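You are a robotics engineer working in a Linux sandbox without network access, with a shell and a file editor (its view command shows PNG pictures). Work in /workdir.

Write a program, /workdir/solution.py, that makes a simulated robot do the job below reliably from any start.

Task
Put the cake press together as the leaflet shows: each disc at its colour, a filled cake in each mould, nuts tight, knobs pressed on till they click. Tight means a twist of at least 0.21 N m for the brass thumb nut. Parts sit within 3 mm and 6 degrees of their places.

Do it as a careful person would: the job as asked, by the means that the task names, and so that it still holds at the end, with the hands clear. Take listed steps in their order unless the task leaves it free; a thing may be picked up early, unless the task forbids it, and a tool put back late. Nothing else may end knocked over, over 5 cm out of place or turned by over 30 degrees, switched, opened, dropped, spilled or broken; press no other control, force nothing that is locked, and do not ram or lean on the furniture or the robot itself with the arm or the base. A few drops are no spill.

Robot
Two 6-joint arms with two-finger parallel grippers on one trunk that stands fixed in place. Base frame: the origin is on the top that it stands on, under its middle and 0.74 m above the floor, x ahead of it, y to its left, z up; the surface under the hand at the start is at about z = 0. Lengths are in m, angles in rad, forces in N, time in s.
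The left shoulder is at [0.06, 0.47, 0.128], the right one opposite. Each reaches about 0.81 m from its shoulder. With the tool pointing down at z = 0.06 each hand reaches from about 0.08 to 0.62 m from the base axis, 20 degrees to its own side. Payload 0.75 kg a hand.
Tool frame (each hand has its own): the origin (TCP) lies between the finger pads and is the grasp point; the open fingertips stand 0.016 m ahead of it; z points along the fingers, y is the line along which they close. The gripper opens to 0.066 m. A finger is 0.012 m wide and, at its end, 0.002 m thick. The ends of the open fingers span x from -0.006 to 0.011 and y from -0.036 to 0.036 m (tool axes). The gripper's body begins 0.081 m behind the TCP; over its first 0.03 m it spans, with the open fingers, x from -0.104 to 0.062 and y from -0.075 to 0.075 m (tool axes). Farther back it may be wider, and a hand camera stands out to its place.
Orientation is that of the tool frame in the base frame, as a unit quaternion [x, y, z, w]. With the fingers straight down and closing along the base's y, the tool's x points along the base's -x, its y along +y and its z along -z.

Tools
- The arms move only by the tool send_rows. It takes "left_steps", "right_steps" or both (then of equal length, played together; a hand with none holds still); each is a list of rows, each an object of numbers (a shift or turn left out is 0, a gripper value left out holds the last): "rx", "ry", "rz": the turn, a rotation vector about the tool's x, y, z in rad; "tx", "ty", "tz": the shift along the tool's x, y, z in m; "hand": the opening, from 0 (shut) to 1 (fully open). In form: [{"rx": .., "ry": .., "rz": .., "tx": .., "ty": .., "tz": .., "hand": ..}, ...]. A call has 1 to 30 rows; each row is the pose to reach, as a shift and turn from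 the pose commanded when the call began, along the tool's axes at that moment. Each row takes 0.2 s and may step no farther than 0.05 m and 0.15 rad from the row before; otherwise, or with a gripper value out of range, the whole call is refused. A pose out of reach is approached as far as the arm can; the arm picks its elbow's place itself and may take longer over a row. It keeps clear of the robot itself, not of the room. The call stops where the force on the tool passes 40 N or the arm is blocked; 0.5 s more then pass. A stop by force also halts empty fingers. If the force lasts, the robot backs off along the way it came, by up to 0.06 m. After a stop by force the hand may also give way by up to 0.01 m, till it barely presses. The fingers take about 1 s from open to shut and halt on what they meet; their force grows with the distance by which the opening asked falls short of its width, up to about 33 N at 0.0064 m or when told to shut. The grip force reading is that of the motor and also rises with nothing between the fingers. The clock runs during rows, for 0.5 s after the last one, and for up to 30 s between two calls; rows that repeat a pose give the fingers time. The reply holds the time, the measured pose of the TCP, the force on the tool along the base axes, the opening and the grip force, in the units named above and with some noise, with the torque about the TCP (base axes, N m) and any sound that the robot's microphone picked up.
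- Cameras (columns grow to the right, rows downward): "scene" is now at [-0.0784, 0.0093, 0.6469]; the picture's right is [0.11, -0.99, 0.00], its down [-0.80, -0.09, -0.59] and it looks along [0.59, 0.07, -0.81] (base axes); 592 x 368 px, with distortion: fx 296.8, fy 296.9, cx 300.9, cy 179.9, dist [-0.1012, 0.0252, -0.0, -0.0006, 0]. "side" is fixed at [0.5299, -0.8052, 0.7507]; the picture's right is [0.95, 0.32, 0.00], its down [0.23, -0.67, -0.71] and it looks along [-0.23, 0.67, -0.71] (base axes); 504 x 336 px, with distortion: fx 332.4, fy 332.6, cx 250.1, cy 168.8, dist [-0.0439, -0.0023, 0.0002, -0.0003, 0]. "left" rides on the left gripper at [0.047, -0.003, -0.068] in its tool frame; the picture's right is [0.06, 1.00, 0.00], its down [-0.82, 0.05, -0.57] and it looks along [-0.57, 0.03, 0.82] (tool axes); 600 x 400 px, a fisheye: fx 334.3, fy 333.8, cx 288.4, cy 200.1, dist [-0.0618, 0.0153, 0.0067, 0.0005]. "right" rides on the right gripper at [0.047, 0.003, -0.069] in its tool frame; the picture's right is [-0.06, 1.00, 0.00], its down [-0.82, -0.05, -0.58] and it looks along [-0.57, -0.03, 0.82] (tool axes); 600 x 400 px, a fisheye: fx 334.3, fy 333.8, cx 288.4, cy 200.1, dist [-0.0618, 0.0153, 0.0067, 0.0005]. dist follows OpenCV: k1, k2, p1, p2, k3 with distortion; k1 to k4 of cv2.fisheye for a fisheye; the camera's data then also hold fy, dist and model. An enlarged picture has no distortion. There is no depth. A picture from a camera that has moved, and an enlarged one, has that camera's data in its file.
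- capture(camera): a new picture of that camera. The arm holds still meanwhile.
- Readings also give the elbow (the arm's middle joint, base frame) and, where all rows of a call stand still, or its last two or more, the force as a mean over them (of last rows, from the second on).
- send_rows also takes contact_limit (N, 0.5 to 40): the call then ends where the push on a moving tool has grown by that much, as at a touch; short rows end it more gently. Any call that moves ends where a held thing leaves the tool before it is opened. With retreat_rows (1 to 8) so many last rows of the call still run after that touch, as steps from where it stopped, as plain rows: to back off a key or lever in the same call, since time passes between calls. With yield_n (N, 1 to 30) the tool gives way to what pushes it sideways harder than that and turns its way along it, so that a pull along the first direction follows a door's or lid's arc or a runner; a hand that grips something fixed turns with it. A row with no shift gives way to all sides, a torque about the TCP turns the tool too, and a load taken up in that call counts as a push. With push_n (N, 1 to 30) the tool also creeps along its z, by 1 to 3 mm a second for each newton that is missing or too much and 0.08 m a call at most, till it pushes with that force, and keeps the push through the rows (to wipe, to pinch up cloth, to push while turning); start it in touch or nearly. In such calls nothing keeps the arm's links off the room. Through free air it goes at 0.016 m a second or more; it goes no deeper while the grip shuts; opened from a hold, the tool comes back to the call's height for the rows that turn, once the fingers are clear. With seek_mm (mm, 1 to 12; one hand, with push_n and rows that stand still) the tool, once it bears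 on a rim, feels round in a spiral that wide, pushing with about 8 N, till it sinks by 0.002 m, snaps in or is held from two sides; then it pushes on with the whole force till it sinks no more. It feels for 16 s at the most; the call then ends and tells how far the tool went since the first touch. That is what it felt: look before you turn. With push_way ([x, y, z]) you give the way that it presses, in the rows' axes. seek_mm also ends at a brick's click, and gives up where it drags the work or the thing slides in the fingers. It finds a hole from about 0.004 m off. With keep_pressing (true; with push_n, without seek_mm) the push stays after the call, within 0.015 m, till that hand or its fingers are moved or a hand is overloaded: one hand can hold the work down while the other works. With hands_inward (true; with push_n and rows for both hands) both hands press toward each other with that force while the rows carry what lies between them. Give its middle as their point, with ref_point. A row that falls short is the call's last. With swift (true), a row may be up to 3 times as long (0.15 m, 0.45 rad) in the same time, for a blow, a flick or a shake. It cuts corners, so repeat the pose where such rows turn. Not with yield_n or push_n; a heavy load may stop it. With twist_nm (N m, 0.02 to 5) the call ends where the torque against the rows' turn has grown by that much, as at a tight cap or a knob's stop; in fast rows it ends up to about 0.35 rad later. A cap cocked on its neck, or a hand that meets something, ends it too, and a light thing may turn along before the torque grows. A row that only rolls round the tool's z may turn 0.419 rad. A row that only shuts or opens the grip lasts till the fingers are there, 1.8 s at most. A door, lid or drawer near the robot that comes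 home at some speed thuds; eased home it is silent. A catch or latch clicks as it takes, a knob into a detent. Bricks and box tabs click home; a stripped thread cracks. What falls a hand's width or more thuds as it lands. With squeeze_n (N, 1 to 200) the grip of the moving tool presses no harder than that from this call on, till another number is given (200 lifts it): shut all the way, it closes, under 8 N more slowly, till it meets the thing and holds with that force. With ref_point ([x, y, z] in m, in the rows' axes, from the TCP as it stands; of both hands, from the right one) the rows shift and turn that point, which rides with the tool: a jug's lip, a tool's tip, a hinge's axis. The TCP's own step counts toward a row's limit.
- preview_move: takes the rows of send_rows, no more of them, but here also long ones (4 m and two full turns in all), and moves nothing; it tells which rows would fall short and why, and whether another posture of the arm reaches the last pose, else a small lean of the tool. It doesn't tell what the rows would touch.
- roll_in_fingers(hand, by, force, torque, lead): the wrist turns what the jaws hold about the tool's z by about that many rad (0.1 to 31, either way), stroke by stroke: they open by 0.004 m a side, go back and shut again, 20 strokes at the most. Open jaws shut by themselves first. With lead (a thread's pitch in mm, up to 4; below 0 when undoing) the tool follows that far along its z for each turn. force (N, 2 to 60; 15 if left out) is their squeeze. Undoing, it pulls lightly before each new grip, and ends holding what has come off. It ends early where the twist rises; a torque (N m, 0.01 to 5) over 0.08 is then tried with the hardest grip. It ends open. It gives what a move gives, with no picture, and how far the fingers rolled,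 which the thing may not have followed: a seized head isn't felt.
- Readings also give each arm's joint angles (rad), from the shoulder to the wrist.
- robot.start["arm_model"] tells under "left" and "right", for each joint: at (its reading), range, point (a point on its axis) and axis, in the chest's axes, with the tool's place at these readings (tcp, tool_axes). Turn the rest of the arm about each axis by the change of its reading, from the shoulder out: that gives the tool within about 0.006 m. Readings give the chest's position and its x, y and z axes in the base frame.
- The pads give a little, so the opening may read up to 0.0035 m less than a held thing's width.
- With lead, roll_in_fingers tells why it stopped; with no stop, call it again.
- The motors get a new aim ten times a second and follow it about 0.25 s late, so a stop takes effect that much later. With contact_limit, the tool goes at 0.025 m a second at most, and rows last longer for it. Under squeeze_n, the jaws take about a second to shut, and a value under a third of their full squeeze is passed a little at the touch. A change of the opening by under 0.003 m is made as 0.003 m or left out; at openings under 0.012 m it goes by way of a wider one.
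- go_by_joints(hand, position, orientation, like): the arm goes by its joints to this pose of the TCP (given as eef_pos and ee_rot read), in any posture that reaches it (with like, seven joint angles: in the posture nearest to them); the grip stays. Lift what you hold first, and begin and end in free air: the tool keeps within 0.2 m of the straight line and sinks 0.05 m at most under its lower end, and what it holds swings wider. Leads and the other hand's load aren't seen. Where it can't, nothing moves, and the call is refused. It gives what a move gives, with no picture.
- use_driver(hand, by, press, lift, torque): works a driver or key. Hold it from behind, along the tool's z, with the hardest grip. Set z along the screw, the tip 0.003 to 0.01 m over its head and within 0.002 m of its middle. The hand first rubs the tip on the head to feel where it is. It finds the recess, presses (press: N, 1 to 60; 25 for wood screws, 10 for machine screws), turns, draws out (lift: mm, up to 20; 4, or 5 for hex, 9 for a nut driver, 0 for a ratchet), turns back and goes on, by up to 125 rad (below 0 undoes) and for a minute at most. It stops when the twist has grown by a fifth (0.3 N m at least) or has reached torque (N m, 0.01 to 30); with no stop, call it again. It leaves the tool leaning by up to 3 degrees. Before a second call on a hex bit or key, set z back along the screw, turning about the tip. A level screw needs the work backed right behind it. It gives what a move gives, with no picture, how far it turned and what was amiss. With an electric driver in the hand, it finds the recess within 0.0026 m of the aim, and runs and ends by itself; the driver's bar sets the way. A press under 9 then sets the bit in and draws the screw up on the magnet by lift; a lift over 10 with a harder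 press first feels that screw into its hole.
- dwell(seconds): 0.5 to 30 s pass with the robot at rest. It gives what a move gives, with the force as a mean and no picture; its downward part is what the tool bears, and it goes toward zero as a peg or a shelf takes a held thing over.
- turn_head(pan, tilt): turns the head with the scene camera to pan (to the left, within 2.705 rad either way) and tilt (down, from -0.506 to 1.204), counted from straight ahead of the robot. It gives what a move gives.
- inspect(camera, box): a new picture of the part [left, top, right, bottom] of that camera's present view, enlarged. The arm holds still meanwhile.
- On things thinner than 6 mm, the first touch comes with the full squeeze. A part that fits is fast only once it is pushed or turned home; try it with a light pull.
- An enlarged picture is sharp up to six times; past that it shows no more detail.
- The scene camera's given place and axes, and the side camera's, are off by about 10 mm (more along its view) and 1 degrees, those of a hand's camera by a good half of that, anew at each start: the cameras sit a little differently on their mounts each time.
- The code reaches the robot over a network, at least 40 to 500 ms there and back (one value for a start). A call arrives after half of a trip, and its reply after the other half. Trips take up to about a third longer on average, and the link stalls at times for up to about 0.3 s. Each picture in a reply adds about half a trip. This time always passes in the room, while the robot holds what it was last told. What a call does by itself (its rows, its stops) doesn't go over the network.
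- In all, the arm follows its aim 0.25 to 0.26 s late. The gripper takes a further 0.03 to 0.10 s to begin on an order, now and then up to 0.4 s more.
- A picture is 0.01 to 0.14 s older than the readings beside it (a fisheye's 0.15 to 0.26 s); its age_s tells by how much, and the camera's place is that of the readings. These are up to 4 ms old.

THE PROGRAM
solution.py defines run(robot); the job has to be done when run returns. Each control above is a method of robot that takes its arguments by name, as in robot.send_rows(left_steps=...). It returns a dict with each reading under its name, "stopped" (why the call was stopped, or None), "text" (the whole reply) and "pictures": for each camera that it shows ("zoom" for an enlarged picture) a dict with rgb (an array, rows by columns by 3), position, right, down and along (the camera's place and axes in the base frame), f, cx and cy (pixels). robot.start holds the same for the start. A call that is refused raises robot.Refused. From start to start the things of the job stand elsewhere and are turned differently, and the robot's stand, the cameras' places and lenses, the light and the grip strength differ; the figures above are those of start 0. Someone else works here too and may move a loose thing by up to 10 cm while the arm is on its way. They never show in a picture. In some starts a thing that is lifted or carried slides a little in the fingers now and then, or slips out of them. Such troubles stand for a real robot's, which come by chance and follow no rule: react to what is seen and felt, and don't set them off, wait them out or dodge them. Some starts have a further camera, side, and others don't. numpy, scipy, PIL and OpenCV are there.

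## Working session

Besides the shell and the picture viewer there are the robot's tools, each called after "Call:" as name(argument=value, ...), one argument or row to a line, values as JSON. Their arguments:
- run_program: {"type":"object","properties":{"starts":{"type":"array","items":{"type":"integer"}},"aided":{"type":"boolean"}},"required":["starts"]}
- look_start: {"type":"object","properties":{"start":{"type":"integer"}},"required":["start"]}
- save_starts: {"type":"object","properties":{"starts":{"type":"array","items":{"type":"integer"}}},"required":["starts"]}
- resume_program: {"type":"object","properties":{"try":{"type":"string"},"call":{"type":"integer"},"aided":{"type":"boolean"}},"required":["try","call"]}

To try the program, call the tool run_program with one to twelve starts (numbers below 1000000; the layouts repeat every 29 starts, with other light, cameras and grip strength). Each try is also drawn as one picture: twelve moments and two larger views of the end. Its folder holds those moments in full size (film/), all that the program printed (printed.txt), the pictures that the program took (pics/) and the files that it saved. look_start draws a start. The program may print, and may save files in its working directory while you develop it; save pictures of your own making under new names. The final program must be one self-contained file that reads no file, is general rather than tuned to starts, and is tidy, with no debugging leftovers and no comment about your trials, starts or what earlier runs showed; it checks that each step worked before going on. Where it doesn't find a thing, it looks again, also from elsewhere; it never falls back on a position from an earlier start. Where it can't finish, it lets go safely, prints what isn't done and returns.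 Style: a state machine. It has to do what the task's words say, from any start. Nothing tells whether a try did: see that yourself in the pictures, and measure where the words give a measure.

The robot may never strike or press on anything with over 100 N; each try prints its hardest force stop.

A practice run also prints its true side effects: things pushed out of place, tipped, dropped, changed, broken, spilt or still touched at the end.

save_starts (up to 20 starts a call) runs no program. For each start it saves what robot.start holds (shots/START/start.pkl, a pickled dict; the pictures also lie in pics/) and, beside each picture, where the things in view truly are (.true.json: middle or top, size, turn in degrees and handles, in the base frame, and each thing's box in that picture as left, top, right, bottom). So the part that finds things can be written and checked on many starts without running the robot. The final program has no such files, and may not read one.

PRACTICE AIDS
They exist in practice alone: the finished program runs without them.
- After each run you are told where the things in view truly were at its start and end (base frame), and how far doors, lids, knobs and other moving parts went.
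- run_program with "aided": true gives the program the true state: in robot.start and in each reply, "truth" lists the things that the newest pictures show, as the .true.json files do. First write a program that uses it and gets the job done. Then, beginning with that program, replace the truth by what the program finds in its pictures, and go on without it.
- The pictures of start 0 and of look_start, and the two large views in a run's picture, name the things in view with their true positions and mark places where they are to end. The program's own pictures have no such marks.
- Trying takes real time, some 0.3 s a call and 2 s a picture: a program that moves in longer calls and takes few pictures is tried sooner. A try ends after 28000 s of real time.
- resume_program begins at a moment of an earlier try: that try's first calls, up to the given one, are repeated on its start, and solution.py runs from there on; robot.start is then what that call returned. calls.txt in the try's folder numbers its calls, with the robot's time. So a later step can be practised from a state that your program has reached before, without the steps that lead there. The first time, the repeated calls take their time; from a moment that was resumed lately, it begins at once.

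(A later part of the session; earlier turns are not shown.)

```bash
cd /workdir && ls -la src dev && wc -l src/*.py
```

```text
dev:
total 552
drwxr-xr-x 3 agent agent   4096 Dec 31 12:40 .
drwxr-xr-x 9 agent agent   4096 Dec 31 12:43 ..
drwxr-xr-x 2 agent agent   4096 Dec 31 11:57 __pycache__
-rw-r--r-- 1 agent agent 417504 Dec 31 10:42 cal1.pkl
-rw-r--r-- 1 agent agent   2564 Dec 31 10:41 cal1.py
-rw-r--r-- 1 agent agent    468 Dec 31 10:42 cal2.py
-rw-r--r-- 1 agent agent   1051 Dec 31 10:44 cal3.py
-rw-r--r-- 1 agent agent    224 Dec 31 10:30 cam004.npy
-rw-r--r-- 1 agent agent   2290 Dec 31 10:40 dims.pkl
-rw-r--r-- 1 agent agent   2129 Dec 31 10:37 dims.py
-rw-r--r-- 1 agent agent   1340 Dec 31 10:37 dims1.py
-rw-r--r-- 1 agent agent   2700 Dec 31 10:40 dims2.py
-rw-r--r-- 1 agent agent   1440 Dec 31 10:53 fric1.py
-rw-r--r-- 1 agent agent   1257 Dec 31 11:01 fric2.py
-rw-r--r-- 1 agent agent   2148 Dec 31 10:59 grip1.py
-rw-r--r-- 1 agent agent   2071 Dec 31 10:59 grip2.py
-rw-r--r-- 1 agent agent   5054 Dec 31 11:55 harness.py
-rw-r--r-- 1 agent agent   1658 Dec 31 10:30 kin.py
-rw-r--r-- 1 agent agent    908 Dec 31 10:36 lib.py
-rw-r--r-- 1 agent agent    584 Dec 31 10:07 montage.py
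-rw-r--r-- 1 agent agent   1123 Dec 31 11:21 mos1.py
-rw-r--r-- 1 agent agent    770 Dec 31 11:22 oct1.pkl
-rw-r--r-- 1 agent agent   2254 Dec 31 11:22 oct1.py
-rw-r--r-- 1 agent agent    294 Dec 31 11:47 ov.py
-rw-r--r-- 1 agent agent    710 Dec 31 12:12 rd.py
-rw-r--r-- 1 agent agent     16 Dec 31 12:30 resume.txt
-rw-r--r-- 1 agent agent    278 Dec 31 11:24 side1.pkl
-rw-r--r-- 1 agent agent   1933 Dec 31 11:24 side1.py
-rw-r--r-- 1 agent agent   2105 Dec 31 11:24 side2.py
-rw-r--r-- 1 agent agent   1046 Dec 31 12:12 sum.py
-rw-r--r-- 1 agent agent    966 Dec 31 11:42 sur1.py
-rw-r--r-- 1 agent agent   1057 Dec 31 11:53 sur1b.py
-rw-r--r-- 1 agent agent    446 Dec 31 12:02 t.py
-rw-r--r-- 1 agent agent    598 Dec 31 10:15 tile.py
-rw-r--r-- 1 agent agent      1 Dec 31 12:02 until.txt
-rw-r--r-- 1 agent agent    345 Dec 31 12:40 wrapper.py

src:
total 100
drwxr-xr-x 2 agent agent  4096 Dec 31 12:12 .
drwxr-xr-x 9 agent agent  4096 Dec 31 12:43 ..
-rw-r--r-- 1 agent agent   315 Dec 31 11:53 00_head.py
-rw-r--r-- 1 agent agent  1896 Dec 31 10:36 10_geometry.py
-rw-r--r-- 1 agent agent  6674 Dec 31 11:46 20_shapes.py
-rw-r--r-- 1 agent agent  5452 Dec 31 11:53 25_parts.py
-rw-r--r-- 1 agent agent  8974 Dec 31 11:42 30_vision.py
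-rw-r--r-- 1 agent agent  7400 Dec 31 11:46 35_measure.py
-rw-r--r-- 1 agent agent 13005 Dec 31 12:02 40_arm.py
-rw-r--r-- 1 agent agent  6157 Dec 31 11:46 50_bench.py
-rw-r--r-- 1 agent agent 10629 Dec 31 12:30 60_plan.py
-rw-r--r-- 1 agent agent 12048 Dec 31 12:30 70_machine.py
   12 src/00_head.py
   76 src/10_geometry.py
  137 src/20_shapes.py
  124 src/25_parts.py
  175 src/30_vision.py
  155 src/35_measure.py
  286 src/40_arm.py
  121 src/50_bench.py
  241 src/60_plan.py
  281 src/70_machine.py
 1608 total
```

```bash
cd /workdir && cat src/00_head.py src/10_geometry.py src/20_shapes.py src/25_parts.py
```

```text
"""Assembles the cake press with two arms."""

import itertools
from collections import Counter
from dataclasses import dataclass, replace
from enum import Enum
from functools import cache, partial

import cv2
import numpy as np
from scipy.optimize import least_squares
from scipy.spatial.transform import Rotation
# ---------------------------------------------------------------------------
# Rigid motions
# ---------------------------------------------------------------------------

MM = 0.001
DEG = np.pi / 180
UP = np.array([0.0, 0.0, 1.0])


def rotation(vector):
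    """The rotation matrix of a rotation vector."""
    return cv2.Rodrigues(np.asarray(vector, float))[0]


def rotation_vector(matrix):
    return Rotation.from_matrix(matrix).as_rotvec()


def pose(matrix=None, place=None):
    result = np.eye(4)
    if matrix is not None:
        result[:3, :3] = matrix
    if place is not None:
        result[:3, 3] = place
    return result


def upright(x, y, z=0.0, yaw=0.0):
    return pose(rotation([0, 0, yaw]), [x, y, z])


def inverse(frame):
    return pose(frame[:3, :3].T, -frame[:3, :3].T @ frame[:3, 3])


def apply(frame, points):
    return np.asarray(points, float) @ frame[:3, :3].T + frame[:3, 3]


def shifted(frame, shift):
    return pose(frame[:3, :3], frame[:3, 3] + shift)


def nudged(frame, twist):
    """The frame shifted by twist[:3] and turned about its own origin by twist[3:]."""
    return pose(rotation(twist[3:]) @ frame[:3, :3], frame[:3, 3] + twist[:3])


def difference(frame, reference):
    """The twist that nudges the reference into the frame."""
    turn = rotation_vector(frame[:3, :3] @ reference[:3, :3].T)
    return np.r_[frame[:3, 3] - reference[:3, 3], turn]


def length(vectors):
    return np.linalg.norm(vectors, axis=-1)


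def unit(vectors):
    vectors = np.asarray(vectors, float)
    return vectors / np.maximum(length(vectors)[..., None], 1e-12)


def wrapped(angle):
    return (angle + np.pi) % (2 * np.pi) - np.pi


def yaw_of(frame):
    return float(np.arctan2(frame[1, 0], frame[0, 0]))


def lean_of(frame):
    """The angle between the frame's z axis and the vertical."""
    return float(np.arccos(np.clip(frame[2, 2], -1, 1)))


# ---------------------------------------------------------------------------
# Shapes of the parts
# ---------------------------------------------------------------------------

class Shape:
    """A part as the edges that a camera sees of it and the solids that it fills.

    Sizes are given in millimetres, in a frame whose origin is the middle of the underside.
    """

    def __init__(self, spacing=2.0):
        self.spacing = spacing
        self.points = np.zeros((0, 3))
        self.tangents = np.zeros((0, 3))
        self.walls = []
        self.bulges = []
        self.cylinders = []
        self.boxes = []

    def _add(self, points, tangents):
        self.points = np.vstack([self.points, points * MM])
        self.tangents = np.vstack([self.tangents, tangents])
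        return self

    def circle(self, radius, z, at=(0, 0)):
        count = max(12, int(2 * np.pi * radius / self.spacing))
        angle = np.arange(count) * 2 * np.pi / count
        cos, sin = np.cos(angle), np.sin(angle)
        points = np.c_[at[0] + radius * cos, at[1] + radius * sin, np.full(count, z)]
        return self._add(points, np.c_[-sin, cos, np.zeros(count)])

    def line(self, start, end, spacing=None):
        start, end = np.array(start, float), np.array(end, float)
        count = max(2, int(length(end - start) / (spacing or self.spacing)) - 1)
        share = (np.arange(count)[:, None] + 1) / (count + 1)
        return self._add(start + share * (end - start), np.tile(unit(end - start), (count, 1)))

    def rectangle(self, xs, ys, z, spacing=None):
        corners = [(xs[0], ys[0], z), (xs[1], ys[0], z), (xs[1], ys[1], z), (xs[0], ys[1], z)]
        for index in range(4):
            self.line(corners[index - 1], corners[index], spacing)
        return self

    def cylinder(self, radius, low, high, at=(0, 0), bore=0.0, outlined=True):
        self.cylinders.append(np.array([at[0], at[1], radius, low, high, bore]) * MM)
        if outlined:
            self.walls.append(np.array([at[0], at[1], radius, low, high]) * MM)
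        return self

    def bulge(self, radius, z, rounding):
        """A wall that is widest at the height z and rounds off above and below."""
        self.bulges.append(np.array([radius - rounding, z, rounding]) * MM)
        return self

    def box(self, xs, ys, zs):
        self.boxes.append(np.array([xs, ys, zs], float).T * MM)
        return self

    def outline(self, eye):
        """Points on the edges and silhouettes seen from the eye, and the tangents there."""
        points, tangents = [self.points], [self.tangents]
        for x, y, radius, low, high in self.walls:
            distance = np.hypot(eye[0] - x, eye[1] - y)
            if distance < 1.2 * radius:
                continue
            count = max(1, int((high - low) / (self.spacing * MM)) - 1)
            heights = low + (np.arange(count) + 1) / (count + 1) * (high - low)
            for side in (-1, 1):
                angle = np.arctan2(eye[1] - y, eye[0] - x) + side * np.arccos(radius / distance)
                foot = [x + radius * np.cos(angle), y + radius * np.sin(angle), 0]
                points.append(foot + heights[:, None] * UP)
                tangents.append(np.tile(side * UP, (count, 1)))
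        points, tangents = np.vstack(points), np.vstack(tangents)
        seen = ~self.hides(eye, points, -0.15 * MM)
        points, tangents = points[seen], tangents[seen]
        for core, z, rounding in self.bulges:
            angle = np.arange(0, 2 * np.pi, self.spacing * MM / (core + rounding))
            outward = np.c_[np.cos(angle), np.sin(angle), 0 * angle]
            away, above = outward @ eye - core, eye[2] - z
            slope = (np.arctan2(above, away) - np.arccos(rounding / np.hypot(away, above)))[:, None]
            rim = outward * (core + rounding * np.cos(slope)) + UP * (z + rounding * np.sin(slope))
            points = np.vstack([points, rim])
            tangents = np.vstack([tangents, unit(np.roll(rim, -1, 0) - np.roll(rim, 1, 0))])
        return points, tangents

    def hides(self, eye, points, margin):
        """Which points the solids, grown by the margin, hide from the eye."""
        way = points - eye
        way[np.abs(way) < 1e-9] = 1e-9
        hidden = np.zeros(len(points), bool)
        skin = 0.15 * MM
        for x, y, radius, low, high, bore in self.cylinders:
            ends = (np.array([[low + skin], [high - skin]]) - eye[2]) / way[:, 2]
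            enter, leave = circle_crossings(eye[:2] - (x, y), way[:, :2], radius + margin)
            enter = np.maximum(np.maximum(enter, ends.min(0)), 0)
            leave = np.minimum(np.minimum(leave, ends.max(0)), 1)
            inside = enter < leave
            if bore:
                first, last = circle_crossings(eye[:2] - (x, y), way[:, :2], bore - margin)
                inside &= (enter < first) | (leave > last)
            hidden |= inside
        for box in self.boxes:
            grown = box + np.array([[-1], [1]]) * [margin, margin, -skin]
            ends = (grown[:, None] - eye) / way
            hidden |= np.maximum(ends.min(0).max(1), 0) < np.minimum(ends.max(0).min(1), 1)
        return hidden

    def bounds(self):
        """The lowest and the highest corner of a box round the solids."""
        corners = [corner for box in self.boxes for corner in box]
        for x, y, radius, low, high, _ in self.cylinders:
            corners += [(x - radius, y - radius, low), (x + radius, y + radius, high)]
        return np.min(corners, 0), np.max(corners, 0)

    def distance(self, points):
        """How far each point is from the solids, counting bores as filled."""
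        nearest = np.full(points.shape[:-1], np.inf)
        for x, y, radius, low, high, _ in self.cylinders:
            across = np.hypot(points[..., 0] - x, points[..., 1] - y) - radius
            along = np.maximum(low - points[..., 2], points[..., 2] - high)
            outside = np.hypot(np.maximum(across, 0), np.maximum(along, 0))
            nearest = np.minimum(nearest, outside + np.minimum(np.maximum(across, along), 0))
        for box in self.boxes:
            excess = np.maximum(box[0] - points, points - box[1])
            outside = length(np.maximum(excess, 0))
            nearest = np.minimum(nearest, outside + np.minimum(excess.max(-1), 0))
        return nearest


def circle_crossings(start, ways, radius):
    """Where lines from one start enter and leave a circle about the origin."""
    square = (ways ** 2).sum(1)
    middle = -(ways @ start) / square
    half = np.sqrt(np.maximum(middle ** 2 - (start @ start - radius ** 2) / square, 0))
    return middle - half, middle + half




STATIONS = (82, 0, -82)
POSTS = (138, -138)
MARK_X = -43
SHOULDERS = {"left": (60, 470), "right": (60, -470)}


def plate_shape():
    shape = Shape().box((-55.9, 42.1), (-158.1, 158.1), (0, 15.8)).box((-13, 13), (-180, 180), (0, 9))
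    for z in (1.4, 15.1):
        shape.rectangle((-55.3, 41.4), (-157.5, 157.5), z, spacing=3)
    for y in STATIONS:
        shape.rectangle((MARK_X - 8, MARK_X + 8.1), (y - 22, y + 22), 16.4)
        shape.cylinder(4.8, 16, 20, (0, y)).cylinder(3.15, 16, 22.3, (0, y), outlined=False)
        shape.circle(4.8, 20, (0, y)).circle(3.15, 22.3, (0, y))
    for y in POSTS:
        shape.cylinder(9, 16, 102.1, (0, y)).cylinder(3.8, 102.1, 124, (0, y))
        shape.circle(9, 16.3, (0, y)).circle(9, 102.1, (0, y)).circle(3, 125, (0, y))
    return shape


def bar_shape():
    shape = Shape().box((-16, 16), (-155, 155), (0, 12))
    for z in (0, 12):
        shape.rectangle((-16, 16), (-155, 155), z, spacing=3)
    for y in STATIONS + POSTS:
        shape.circle(7.05 if y in STATIONS else 4.7, 12, (0, y))
    return shape


def tray_shape():
    shape = Shape().box((-128, 128), (-55, 55), (0, 4))
    for side in (-1, 1):
        shape.box(sorted((side * 116, side * 128)), (-55, 55), (0, 12))
        shape.box((-128, 128), sorted((side * 44, side * 55)), (0, 12))
    return shape


def stand_shape():
    """The fixed parts of the robot: the feet of the arms and the pole of the head."""
    shape = Shape().cylinder(50, 0, 55, outlined=False).box((-35, 40), (-35, 35), (0, 110))
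    for z in range(100, 600, 50):
        shape.cylinder(32, z, z + 50, (34 - 0.35 * z, 0), outlined=False)
    for x, y in SHOULDERS.values():
        inward = -np.sign(y)
        shape.cylinder(101, 0, 10, (x, y), outlined=False).cylinder(72, 0, 85, (x, y), outlined=False)
        shape.cylinder(60, 0, 165, (x, y), outlined=False).box((x - 200, x), (y - 55, y + 55), (0, 80))
        shape.line((x - 42, y + inward * 101.3, 0), (x + 42, y + inward * 101.3, 0))
        shape.line((x - 42, y + inward * 101.3, 0), (x - 88, y + inward * 55.3, 0))
        shape.line((x + 42, y + inward * 101.3, 0), (x + 101.3, y + inward * 42, 0))
        shape.line((x + 101.5, y - 42, 10), (x + 101.5, y + 42, 10))
    return shape


PLATE = plate_shape()
STAND = stand_shape()
TRAY = tray_shape()
TRAY_FLOOR = 0.004
LEAFLET = Shape().box((-3, 100), (-215, 215), (0, 300))
LEAFLET_LEAN = 33 * DEG
WALL = Shape().box((750, 900), (-900, 900), (0, 900))
TABLE = np.array([[-0.075, -0.64], [0.74, 0.64]])
WOOD = np.array([0.75, 0.60, 0.40])


@dataclass(frozen=True, eq=False)
class Kind:
    """A kind of part: what it looks like, how it is held and where it goes (m)."""

    name: str
    shape: Shape
    places: tuple   # along the plate, in mm
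    ring: tuple     # radius and height of its clearest circle
    width: float    # between the fingers
    hold: float     # height of the fingertips over its underside
    seat: float     # height of its underside when in place
    entry: float    # height of its underside where it meets what it fits onto
    mass: float
    fall: float = 0.0   # how far over its seat the fingers have to let go


DISC = Kind("disc", Shape().cylinder(25.6, 1.2, 11.7).cylinder(23.8, 11.7, 14, outlined=False)
            .circle(25.6, 1.2).circle(25.6, 11.7).circle(23.8, 14),
            STATIONS, (0.0255, 0.012), width=0.0512, hold=0.004, seat=0.016, entry=0.0225, mass=0.03)
MOULD = Kind("mould", Shape().cylinder(28.9, 0, 50, bore=26.55)
             .circle(28.9, 0).circle(26.55, 0).circle(28.9, 50).circle(26.55, 50),
             STATIONS, (0.028, 0.05), width=0.0578, hold=0.032, seat=0.016, entry=0.03, mass=0.08)
CAKE = Kind("cake", Shape().cylinder(24, 0, 25, outlined=False).bulge(23.9, 12.3, 12.3),
            STATIONS, (0.026, 0.013), width=0.048, hold=0.008, seat=0.03, entry=0.066, mass=0.04, fall=0.034)
PLUNGER = Kind("plunger", Shape().cylinder(25.6, 0.5, 11.7).cylinder(5.95, 11.7, 101)
               .cylinder(3.85, 101, 110).cylinder(2, 110, 114, outlined=False)
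               .circle(25.6, 0.5).circle(25.6, 11.7).circle(5.95, 11.7).circle(5.95, 101),
               STATIONS, (0.0256, 0.0117), width=0.0119, hold=0.06, seat=0.056, entry=0.066, mass=0.06)
BAR = Kind("bar", bar_shape(),
           (0,), (0.007, 0.012), width=0.032, hold=0.003, seat=0.102, entry=0.17, mass=0.25)
NUT = Kind("nut", Shape(1.5).cylinder(14.3, 7.8, 18.1).cylinder(9, 0, 7.8)
           .circle(14.3, 7.8).circle(14.3, 18.1).circle(4.3, 18.1),
           POSTS, (0.0143, 0.018), width=0.029, hold=0.007, seat=0.114, entry=0.125, mass=0.04)
KNOB = Kind("knob", Shape(1.5).cylinder(15.9, 10.8, 19.8).cylinder(14, 19.8, 25, outlined=False)
            .cylinder(9, 0, 10.8, outlined=False).circle(15.9, 10.8).circle(15.9, 19.8).circle(14, 25),
            STATIONS, (0.0165, 0.018), width=0.032, hold=0.01, seat=0.157, entry=0.17, mass=0.02)
KINDS = (DISC, MOULD, CAKE, PLUNGER, BAR, NUT, KNOB)


@dataclass(eq=False)
class Thing:
    """A shape at a pose in the room."""

    shape: Shape
    frame: np.ndarray
    kind: Kind = None
    colour: np.ndarray = None
    match: float = 0.0   # the share of its outline that a picture bore out

    @property
    def place(self):
        return self.frame[:3, 3]

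    def moved(self, motion):
        return replace(self, frame=motion @ self.frame)

    def distance(self, points):
        return self.shape.distance(apply(inverse(self.frame), points))
```

```bash
cd /workdir && cat src/30_vision.py src/35_measure.py
```

```text
# ---------------------------------------------------------------------------
# Pictures, and fitting shapes to the edges in them
# ---------------------------------------------------------------------------

class View:
    """A picture with its lens, the pose given for its camera and the best estimate of that pose."""

    def __init__(self, picture, blur=0.7):
        self.rgb = cv2.GaussianBlur(np.asarray(picture["rgb"], np.float32), (0, 0), blur)
        self.size = np.array(self.rgb.shape[1::-1])
        self.focal = np.array([picture["f"], picture.get("fy", picture["f"])])
        self.centre = np.array([picture["cx"], picture["cy"]])
        self.model = picture.get("model")
        self.dist = np.array(picture.get("dist", np.zeros(5)), float)
        axes = np.array([picture["right"], picture["down"], picture["along"]]).T
        self.given = pose(Rotation.from_matrix(axes).as_matrix(), picture["position"])
        self.camera = self.given
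        self.gain = np.ones(3)
        self.blocked = np.zeros(self.rgb.shape[:2], bool)
        self._directions = {}

    def pixels(self, points):
        """Where points of the camera's frame lie in the picture."""
        x, y, z = np.moveaxis(points, -1, 0)
        k = self.dist
        if self.model == "fisheye":
            radius = np.maximum(np.hypot(x, y), 1e-12)
            angle = np.minimum(np.arctan2(radius, z), 1.5)
            scale = angle * np.polyval([k[3], k[2], k[1], k[0], 1], angle ** 2) / radius
            x, y = x * scale, y * scale
        else:
            x, y = x / np.maximum(z, 1e-3), y / np.maximum(z, 1e-3)
            if self.model:
                square = np.minimum(x * x + y * y, 4.0)
                scale = np.polyval([k[4], k[1], k[0], 1], square)
                x, y = (x * scale + 2 * k[2] * x * y + k[3] * (square + 2 * x * x),
                        y * scale + 2 * k[3] * x * y + k[2] * (square + 2 * y * y))
        return np.stack([x, y], -1) * self.focal + self.centre

    def project(self, points):
        """Where points of the room lie in the picture."""
        return self.pixels(apply(inverse(self.camera), points))

    def rays(self, pixels):
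        """The directions, in the camera's frame, in which pixels look."""
        flat = (np.asarray(pixels, float).reshape(-1, 2) - self.centre) / self.focal
        if self.model == "fisheye":
            radius = angle = length(flat)
            for _ in range(8):
                angle = radius / np.polyval([*self.dist[::-1], 1], angle ** 2)
            return np.c_[unit(flat) * np.sin(angle)[:, None], np.cos(angle)]
        if self.model:
            flat = cv2.undistortPointsIter(flat[:, None], np.eye(3), self.dist, None, None,
                                           (cv2.TERM_CRITERIA_COUNT, 30, 0))[:, 0]
        return unit(np.c_[flat, np.ones(len(flat))])

    def on_level(self, pixels, height):
        """The points of the room at that height which the pixels show."""
        rays, eye = self.rays(pixels) @ self.camera[:3, :3].T, self.camera[:3, 3]
        return eye + rays * (height - eye[2]) / rays[:, 2:]

    def shows(self, pixels, border=3):
        """Which pixels are in the picture and not covered by the robot."""
        inside = ((pixels > border) & (pixels < self.size - 1 - border)).all(-1)
        spots = np.clip(np.round(pixels), 0, self.size - 1).astype(int)
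        return inside & ~self.blocked[spots[..., 1], spots[..., 0]]

    def directions(self, blur):
        if blur not in self._directions:
            field = edge_directions(self.rgb)
            field[self.blocked] = 0
            self._directions[blur] = cv2.GaussianBlur(field, (0, 0), blur)
        return self._directions[blur]

    def edges_near(self, pixels, normals, reach):
        """For each pixel, the offset along its normal to the best edge, and that edge's weight."""
        steps = np.arange(-np.ceil(reach) - 1, np.ceil(reach) + 1.1, 0.5)
        line = pixels[:, None] + steps[:, None] * normals[:, None]
        aside = (normals[:, ::-1] * (1, -1))[:, None]
        left, middle, right = (sample(self.rgb, line + side * aside) for side in (-1, 0, 1))
        profile = (left + middle + right) / 3
        across = length(profile[:, 2:] - profile[:, :-2])
        along = length(right - left)[:, 2:-2] / 2
        before, peak, after = across[:, :-2], across[:, 1:-1], across[:, 2:]
        steps = steps[2:-2]
        is_edge = (peak >= before) & (peak > after) & (peak > 2.5) & (along < 0.6 * peak)
        merit = is_edge * np.sqrt(peak) * np.exp(-(steps / reach) ** 2)
        best = np.arange(len(pixels)), merit.argmax(1)
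        bend = np.minimum(before[best] - 2 * peak[best] + after[best], -1e-6)
        offset = steps[best[1]] + np.clip(0.25 * (before[best] - after[best]) / bend, -0.5, 0.5)
        return offset, is_edge[best] * peak[best] ** 2 / (peak[best] ** 2 + 36)


def sample(image, pixels):
    """The image's values at a two-dimensional array of pixels."""
    return cv2.remap(image, pixels.astype(np.float32), None, cv2.INTER_LINEAR)


def edge_directions(rgb, faint=4.0):
    """Cosine and sine of twice the direction across the edge at each pixel; small where faint."""
    dx = cv2.Sobel(rgb, cv2.CV_32F, 1, 0, scale=1 / 8)
    dy = cv2.Sobel(rgb, cv2.CV_32F, 0, 1, scale=1 / 8)
    xx, yy, xy = (dx * dx).sum(-1), (dy * dy).sum(-1), (dx * dy).sum(-1)
    return np.dstack([xx - yy, 2 * xy]) / (xx + yy + faint ** 2)[..., None]


class Outline:
    """The edges of a shape in one view; placing maps the unknowns to its pose before the camera."""

    def __init__(self, view, points, tangents, placing):
        self.view, self.points, self.tangents, self.placing = view, points, tangents, placing

    def thinned(self, count):
        step = max(1, len(self.points) // count)
        return Outline(self.view, self.points[::step], self.tangents[::step], self.placing)

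    def pixels(self, unknowns):
        return self.view.pixels(apply(self.placing(unknowns), self.points))

    def drawn(self, unknowns):
        """The outline's pixels and its normals there."""
        frame = self.placing(unknowns)
        pixels = self.view.pixels(apply(frame, self.points))
        ahead = self.view.pixels(apply(frame, self.points + 1e-5 * self.tangents))
        return pixels, unit(ahead - pixels)[:, ::-1] * (1, -1)

    def likeness(self, trials, blur):
        """How well the outline runs along edges of the picture, for each trial of the unknowns."""
        scores = []
        ends = np.stack([self.points, self.points + 1e-5 * self.tangents])[:, None]
        for batch in np.array_split(trials, len(trials) // 500 + 1):
            frames = np.array([self.placing(trial) for trial in batch])
            pixels, ahead = self.view.pixels(ends @ frames[:, :3, :3].transpose(0, 2, 1)
                                             + frames[:, None, :3, 3])
            x, y = np.moveaxis(ahead - pixels, -1, 0)
            cos, sin = np.moveaxis(sample(self.view.directions(blur), pixels), -1, 0)
            scores.append((((y * y - x * x) * cos - 2 * x * y * sin) / (x * x + y * y + 1e-18)).sum(1))
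        return np.concatenate(scores)

    def matched(self, unknowns, within=1.2):
        """Which of the outline's points have an edge of the picture at them."""
        offset, weight = self.view.edges_near(*self.drawn(unknowns), 2 * within)
        return (np.abs(offset) < within) & (weight > 0.2)


def fit(outlines, start, spread, reaches):
    """Draws the outlines onto the edges near them, searching less far in each round.

    spread holds the standard deviations of the unknowns about zero.
    Returns the unknowns and their covariance.
    """
    unknowns = np.array(start, float)
    prior = np.diag(np.asarray(spread, float) ** -2.0)
    information = prior
    outlines = [outline for outline in outlines if len(outline.points)]
    for reach in reaches if outlines else ():
        slopes, offsets, weights = [], [], []
        for outline in outlines:
            pixels, normals = outline.drawn(unknowns)
            offset, weight = outline.view.edges_near(pixels, normals, reach)
            moved = [outline.pixels(unknowns + step) for step in 1e-6 * np.eye(len(unknowns))]
            slopes.append(((np.array(moved) - pixels) * normals).sum(-1).T / 1e-6)
            offsets.append(offset)
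            weights.append(weight * outline.view.shows(pixels))
        slopes, offsets, weights = np.vstack(slopes), np.hstack(offsets), np.hstack(weights)
        step = np.zeros(len(unknowns))
        for scale in np.array([1.0, 0.6, 0.4, 0.3, 0.3]) * reach:
            trust = weights / (1 + ((offsets - slopes @ step) / scale) ** 2) ** 2
            weighted = slopes.T * trust / max(1.0, reach / 2) ** 2
            information = weighted @ slopes + prior
            step = np.linalg.solve(information, weighted @ offsets - prior @ unknowns)
        unknowns += step
    return unknowns, np.linalg.inv(information)




def visible_edges(thing, view, others):
    """The thing's edges, in the room's frame, that the view shows past the other things."""
    eye = view.camera[:3, 3]
    points, tangents = thing.shape.outline(apply(inverse(thing.frame), eye))
    points, tangents = apply(thing.frame, points), tangents @ thing.frame[:3, :3].T
    seen = view.shows(view.project(points))
    for other in others:
        if other is not thing and seen.any():
            back = inverse(other.frame)
            seen[seen] = ~other.shape.hides(apply(back, eye), apply(back, points[seen]), 1.5 * MM)
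    return np.hstack([points, tangents])[seen]


def span(limit, step):
    return np.arange(-round(limit / step), round(limit / step) + 1) * step


def twists(**spans):
    """All twists that combine the given values of x, y, z, rx, ry and rz."""
    values = [spans.get(name, (0,)) for name in ("x", "y", "z", "rx", "ry", "rz")]
    return np.array(list(itertools.product(*values)), float)


def register(things, view, pivot, spread, others=(), trials=None, blur=2.0, tries=1):
    """The motion that brings the things to where the view shows them.

    They may shift along and turn about the pivot's axes, each by about its spread. The fit
    begins with the trial twists that look most like the picture. Returns the motion, the
    share of the outline that the picture bears out, and the twist's covariance.
    """
    others = [other for other in others if other not in things]
    spread = np.maximum(spread, 1e-7)
    before, back = inverse(view.camera) @ pivot, inverse(pivot)

    def motion(twist):
        return pivot @ nudged(np.eye(4), twist) @ back

    def outline_at(twist):
        moved = [thing.moved(motion(twist)) for thing in things]
        edges = np.vstack([visible_edges(thing, view, moved + others) for thing in moved])
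        undo = back @ inverse(motion(twist))
        return Outline(view, apply(undo, edges[:, :3]), edges[:, 3:] @ undo[:3, :3].T,
                       lambda unknowns: before @ nudged(np.eye(4), unknowns))

    starts = [np.zeros(6)]
    if trials is not None:
        outline = outline_at(starts[0]).thinned(200)
        if len(outline.points):
            starts = trials[np.argsort(-outline.likeness(trials, blur))[:tries]]
    best = np.eye(4), 0.0, np.diag(spread ** 2)
    for twist in starts:
        for reaches in ((2.5 * blur, 2 * blur, 1.5 * blur, 3), (3, 2, 2, 1.5)):
            outline = outline_at(twist)
            twist, covariance = fit([outline], twist, spread, reaches)
        if len(outline.points) >= 12:
            match = outline.matched(twist).sum() / (len(outline.points) + 6)
            if match > best[1]:
                best = motion(twist), match, covariance
    return best


def measure(thing, view, spread, others=(), axes=None, **search):
    """The thing where the view shows it; it turns about its own origin."""
    motion, match, _ = register([thing], view, pose(axes, thing.place), spread, others, **search)
    return replace(thing.moved(motion), match=match)


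def colour_at(view, points):
    """The median colour at points of the room, with the table's wood as the measure."""
    pixels = view.project(np.reshape(points, (1, -1, 3)))
    return np.median(sample(view.rgb, pixels)[0], 0) * view.gain


def hue_gap(colour, other):
    """The angle between two colours, whatever their brightness."""
    return float(np.arccos(np.clip(unit(np.add(colour, 0.02)) @ unit(np.add(other, 0.02)), -1, 1)))


def colour_of(part, view):
    radius, height = (0.018, 0.012) if part.kind is BAR else part.kind.ring
    return colour_at(view, apply(part.frame, Shape().circle(0.65 * radius / MM, height / MM).points))


def colour_suits(kind, colour):
    """Whether a part of this kind can have that colour."""
    bright = colour.max()
    return {DISC: bright > 0.25 and colour.min() < 0.7 * bright and hue_gap(colour, WOOD) > 0.15,
            MOULD: 0.1 < bright < 0.75 and hue_gap(colour, WOOD) < 0.2,
            CAKE: bright > 0.5 and hue_gap(colour, (0.97, 0.88, 0.57)) < 0.08,
            PLUNGER: bright > 0.65 and hue_gap(colour, (1, 0.95, 0.86)) < 0.1,
            BAR: bright > 0.35 and hue_gap(colour, (1, 0.96, 0.9)) < 0.12,
            NUT: bright > 0.25 and hue_gap(colour, (0.8, 0.67, 0.27)) < 0.2,
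            KNOB: bright < 0.45 and hue_gap(colour, (1, 0.95, 0.88)) < 0.15}[kind]


def from_above(views):
    """The table as views from one eye show it, redrawn at a millimetre a pixel."""
    eye = views[0].camera[:3, 3]
    low, high = TABLE[0] - 0.03, TABLE[1] + 0.05
    xs, ys = (np.arange(high[axis], low[axis], -MM) for axis in (0, 1))
    grid = np.dstack([*np.meshgrid(xs, ys, indexing="ij"), np.zeros((len(xs), len(ys)))])
    rgb, depth = np.zeros(grid.shape, np.float32), np.zeros(grid.shape[:2])
    for view in views:
        pixels = view.project(grid)
        inside = np.minimum(pixels, view.size - 1 - pixels).min(-1) * view.shows(pixels, 1)
        better = inside > depth
        rgb[better], depth[better] = sample(view.rgb, pixels)[better], inside[better]
    plan = View({"rgb": rgb, "f": eye[2] / MM, "position": eye,
                 "cx": (high[1] - eye[1]) / MM, "cy": (high[0] - eye[0]) / MM,
                 "right": (0, -1, 0), "down": (-1, 0, 0), "along": (0, 0, -1)}, blur=0.3)
    plan.blocked = cv2.dilate(np.uint8(depth <= 0), np.ones((5, 5))) > 0
    colours = rgb[~plan.blocked][::17]
    warm = colours[colours[:, 0] > 1.2 * colours[:, 2] + 10]
    plan.gain = WOOD / np.median(warm if len(warm) else colours, 0)
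    return plan


def ring_centres(plan, radius, height, count):
    """Where the table from above looks most like a circle of that radius and height."""
    eye = plan.camera[:3, 3]
    size = radius / MM * eye[2] / (eye[2] - height)
    x, y = np.meshgrid(*[span(size + 6, 1)] * 2)
    band = np.exp(-0.5 * ((np.hypot(x, y) - size) / 2) ** 2)
    angle = 2 * np.arctan2(y, x)
    score = sum(cv2.filter2D(plan.directions(1.0)[..., index], -1, band * wave(angle))
                for index, wave in enumerate((np.cos, np.sin)))
    rows, columns = np.nonzero((score == cv2.dilate(score, np.ones((7, 7)))) & (score > 0))
    best = np.argsort(-score[rows, columns])[:count]
    return plan.on_level(np.c_[columns[best], rows[best]], height)


def on_table(places, margin=0.0):
    places = np.asarray(places)[..., :2]
    return ((TABLE[0] + margin < places) & (places < TABLE[1] - margin)).all(-1)


def find_upright(plan, kind, fixtures):
    """What looks like parts of a kind that stand on the table or the tray."""
    radius, height = kind.ring
    floor = TRAY_FLOOR if kind is CAKE else 0.0
    trials = twists(x=span(0.008, 0.002), y=span(0.008, 0.002))
    if kind is BAR:
        trials = twists(rz=span(np.pi / 2, 0.5 * DEG))
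    found = []
    for x, y, _ in ring_centres(plan, radius, floor + height, 200):
        part = Thing(kind.shape, upright(x, y, floor), kind)
        known = any(other.match > 0.7 and other.distance(part.place + 0.006 * UP) < 0 for other in found)
        if not known and on_table(part.place) and colour_suits(kind, colour_of(part, plan)):
            part = measure(part, plan, (0.01, 0.01, 0, 0, 0, 3 * (kind is BAR)), fixtures, trials=trials)
            part.colour = colour_of(part, plan)
            if part.match > 0.45 and colour_suits(kind, part.colour):
                found.append(part)
    return found
```

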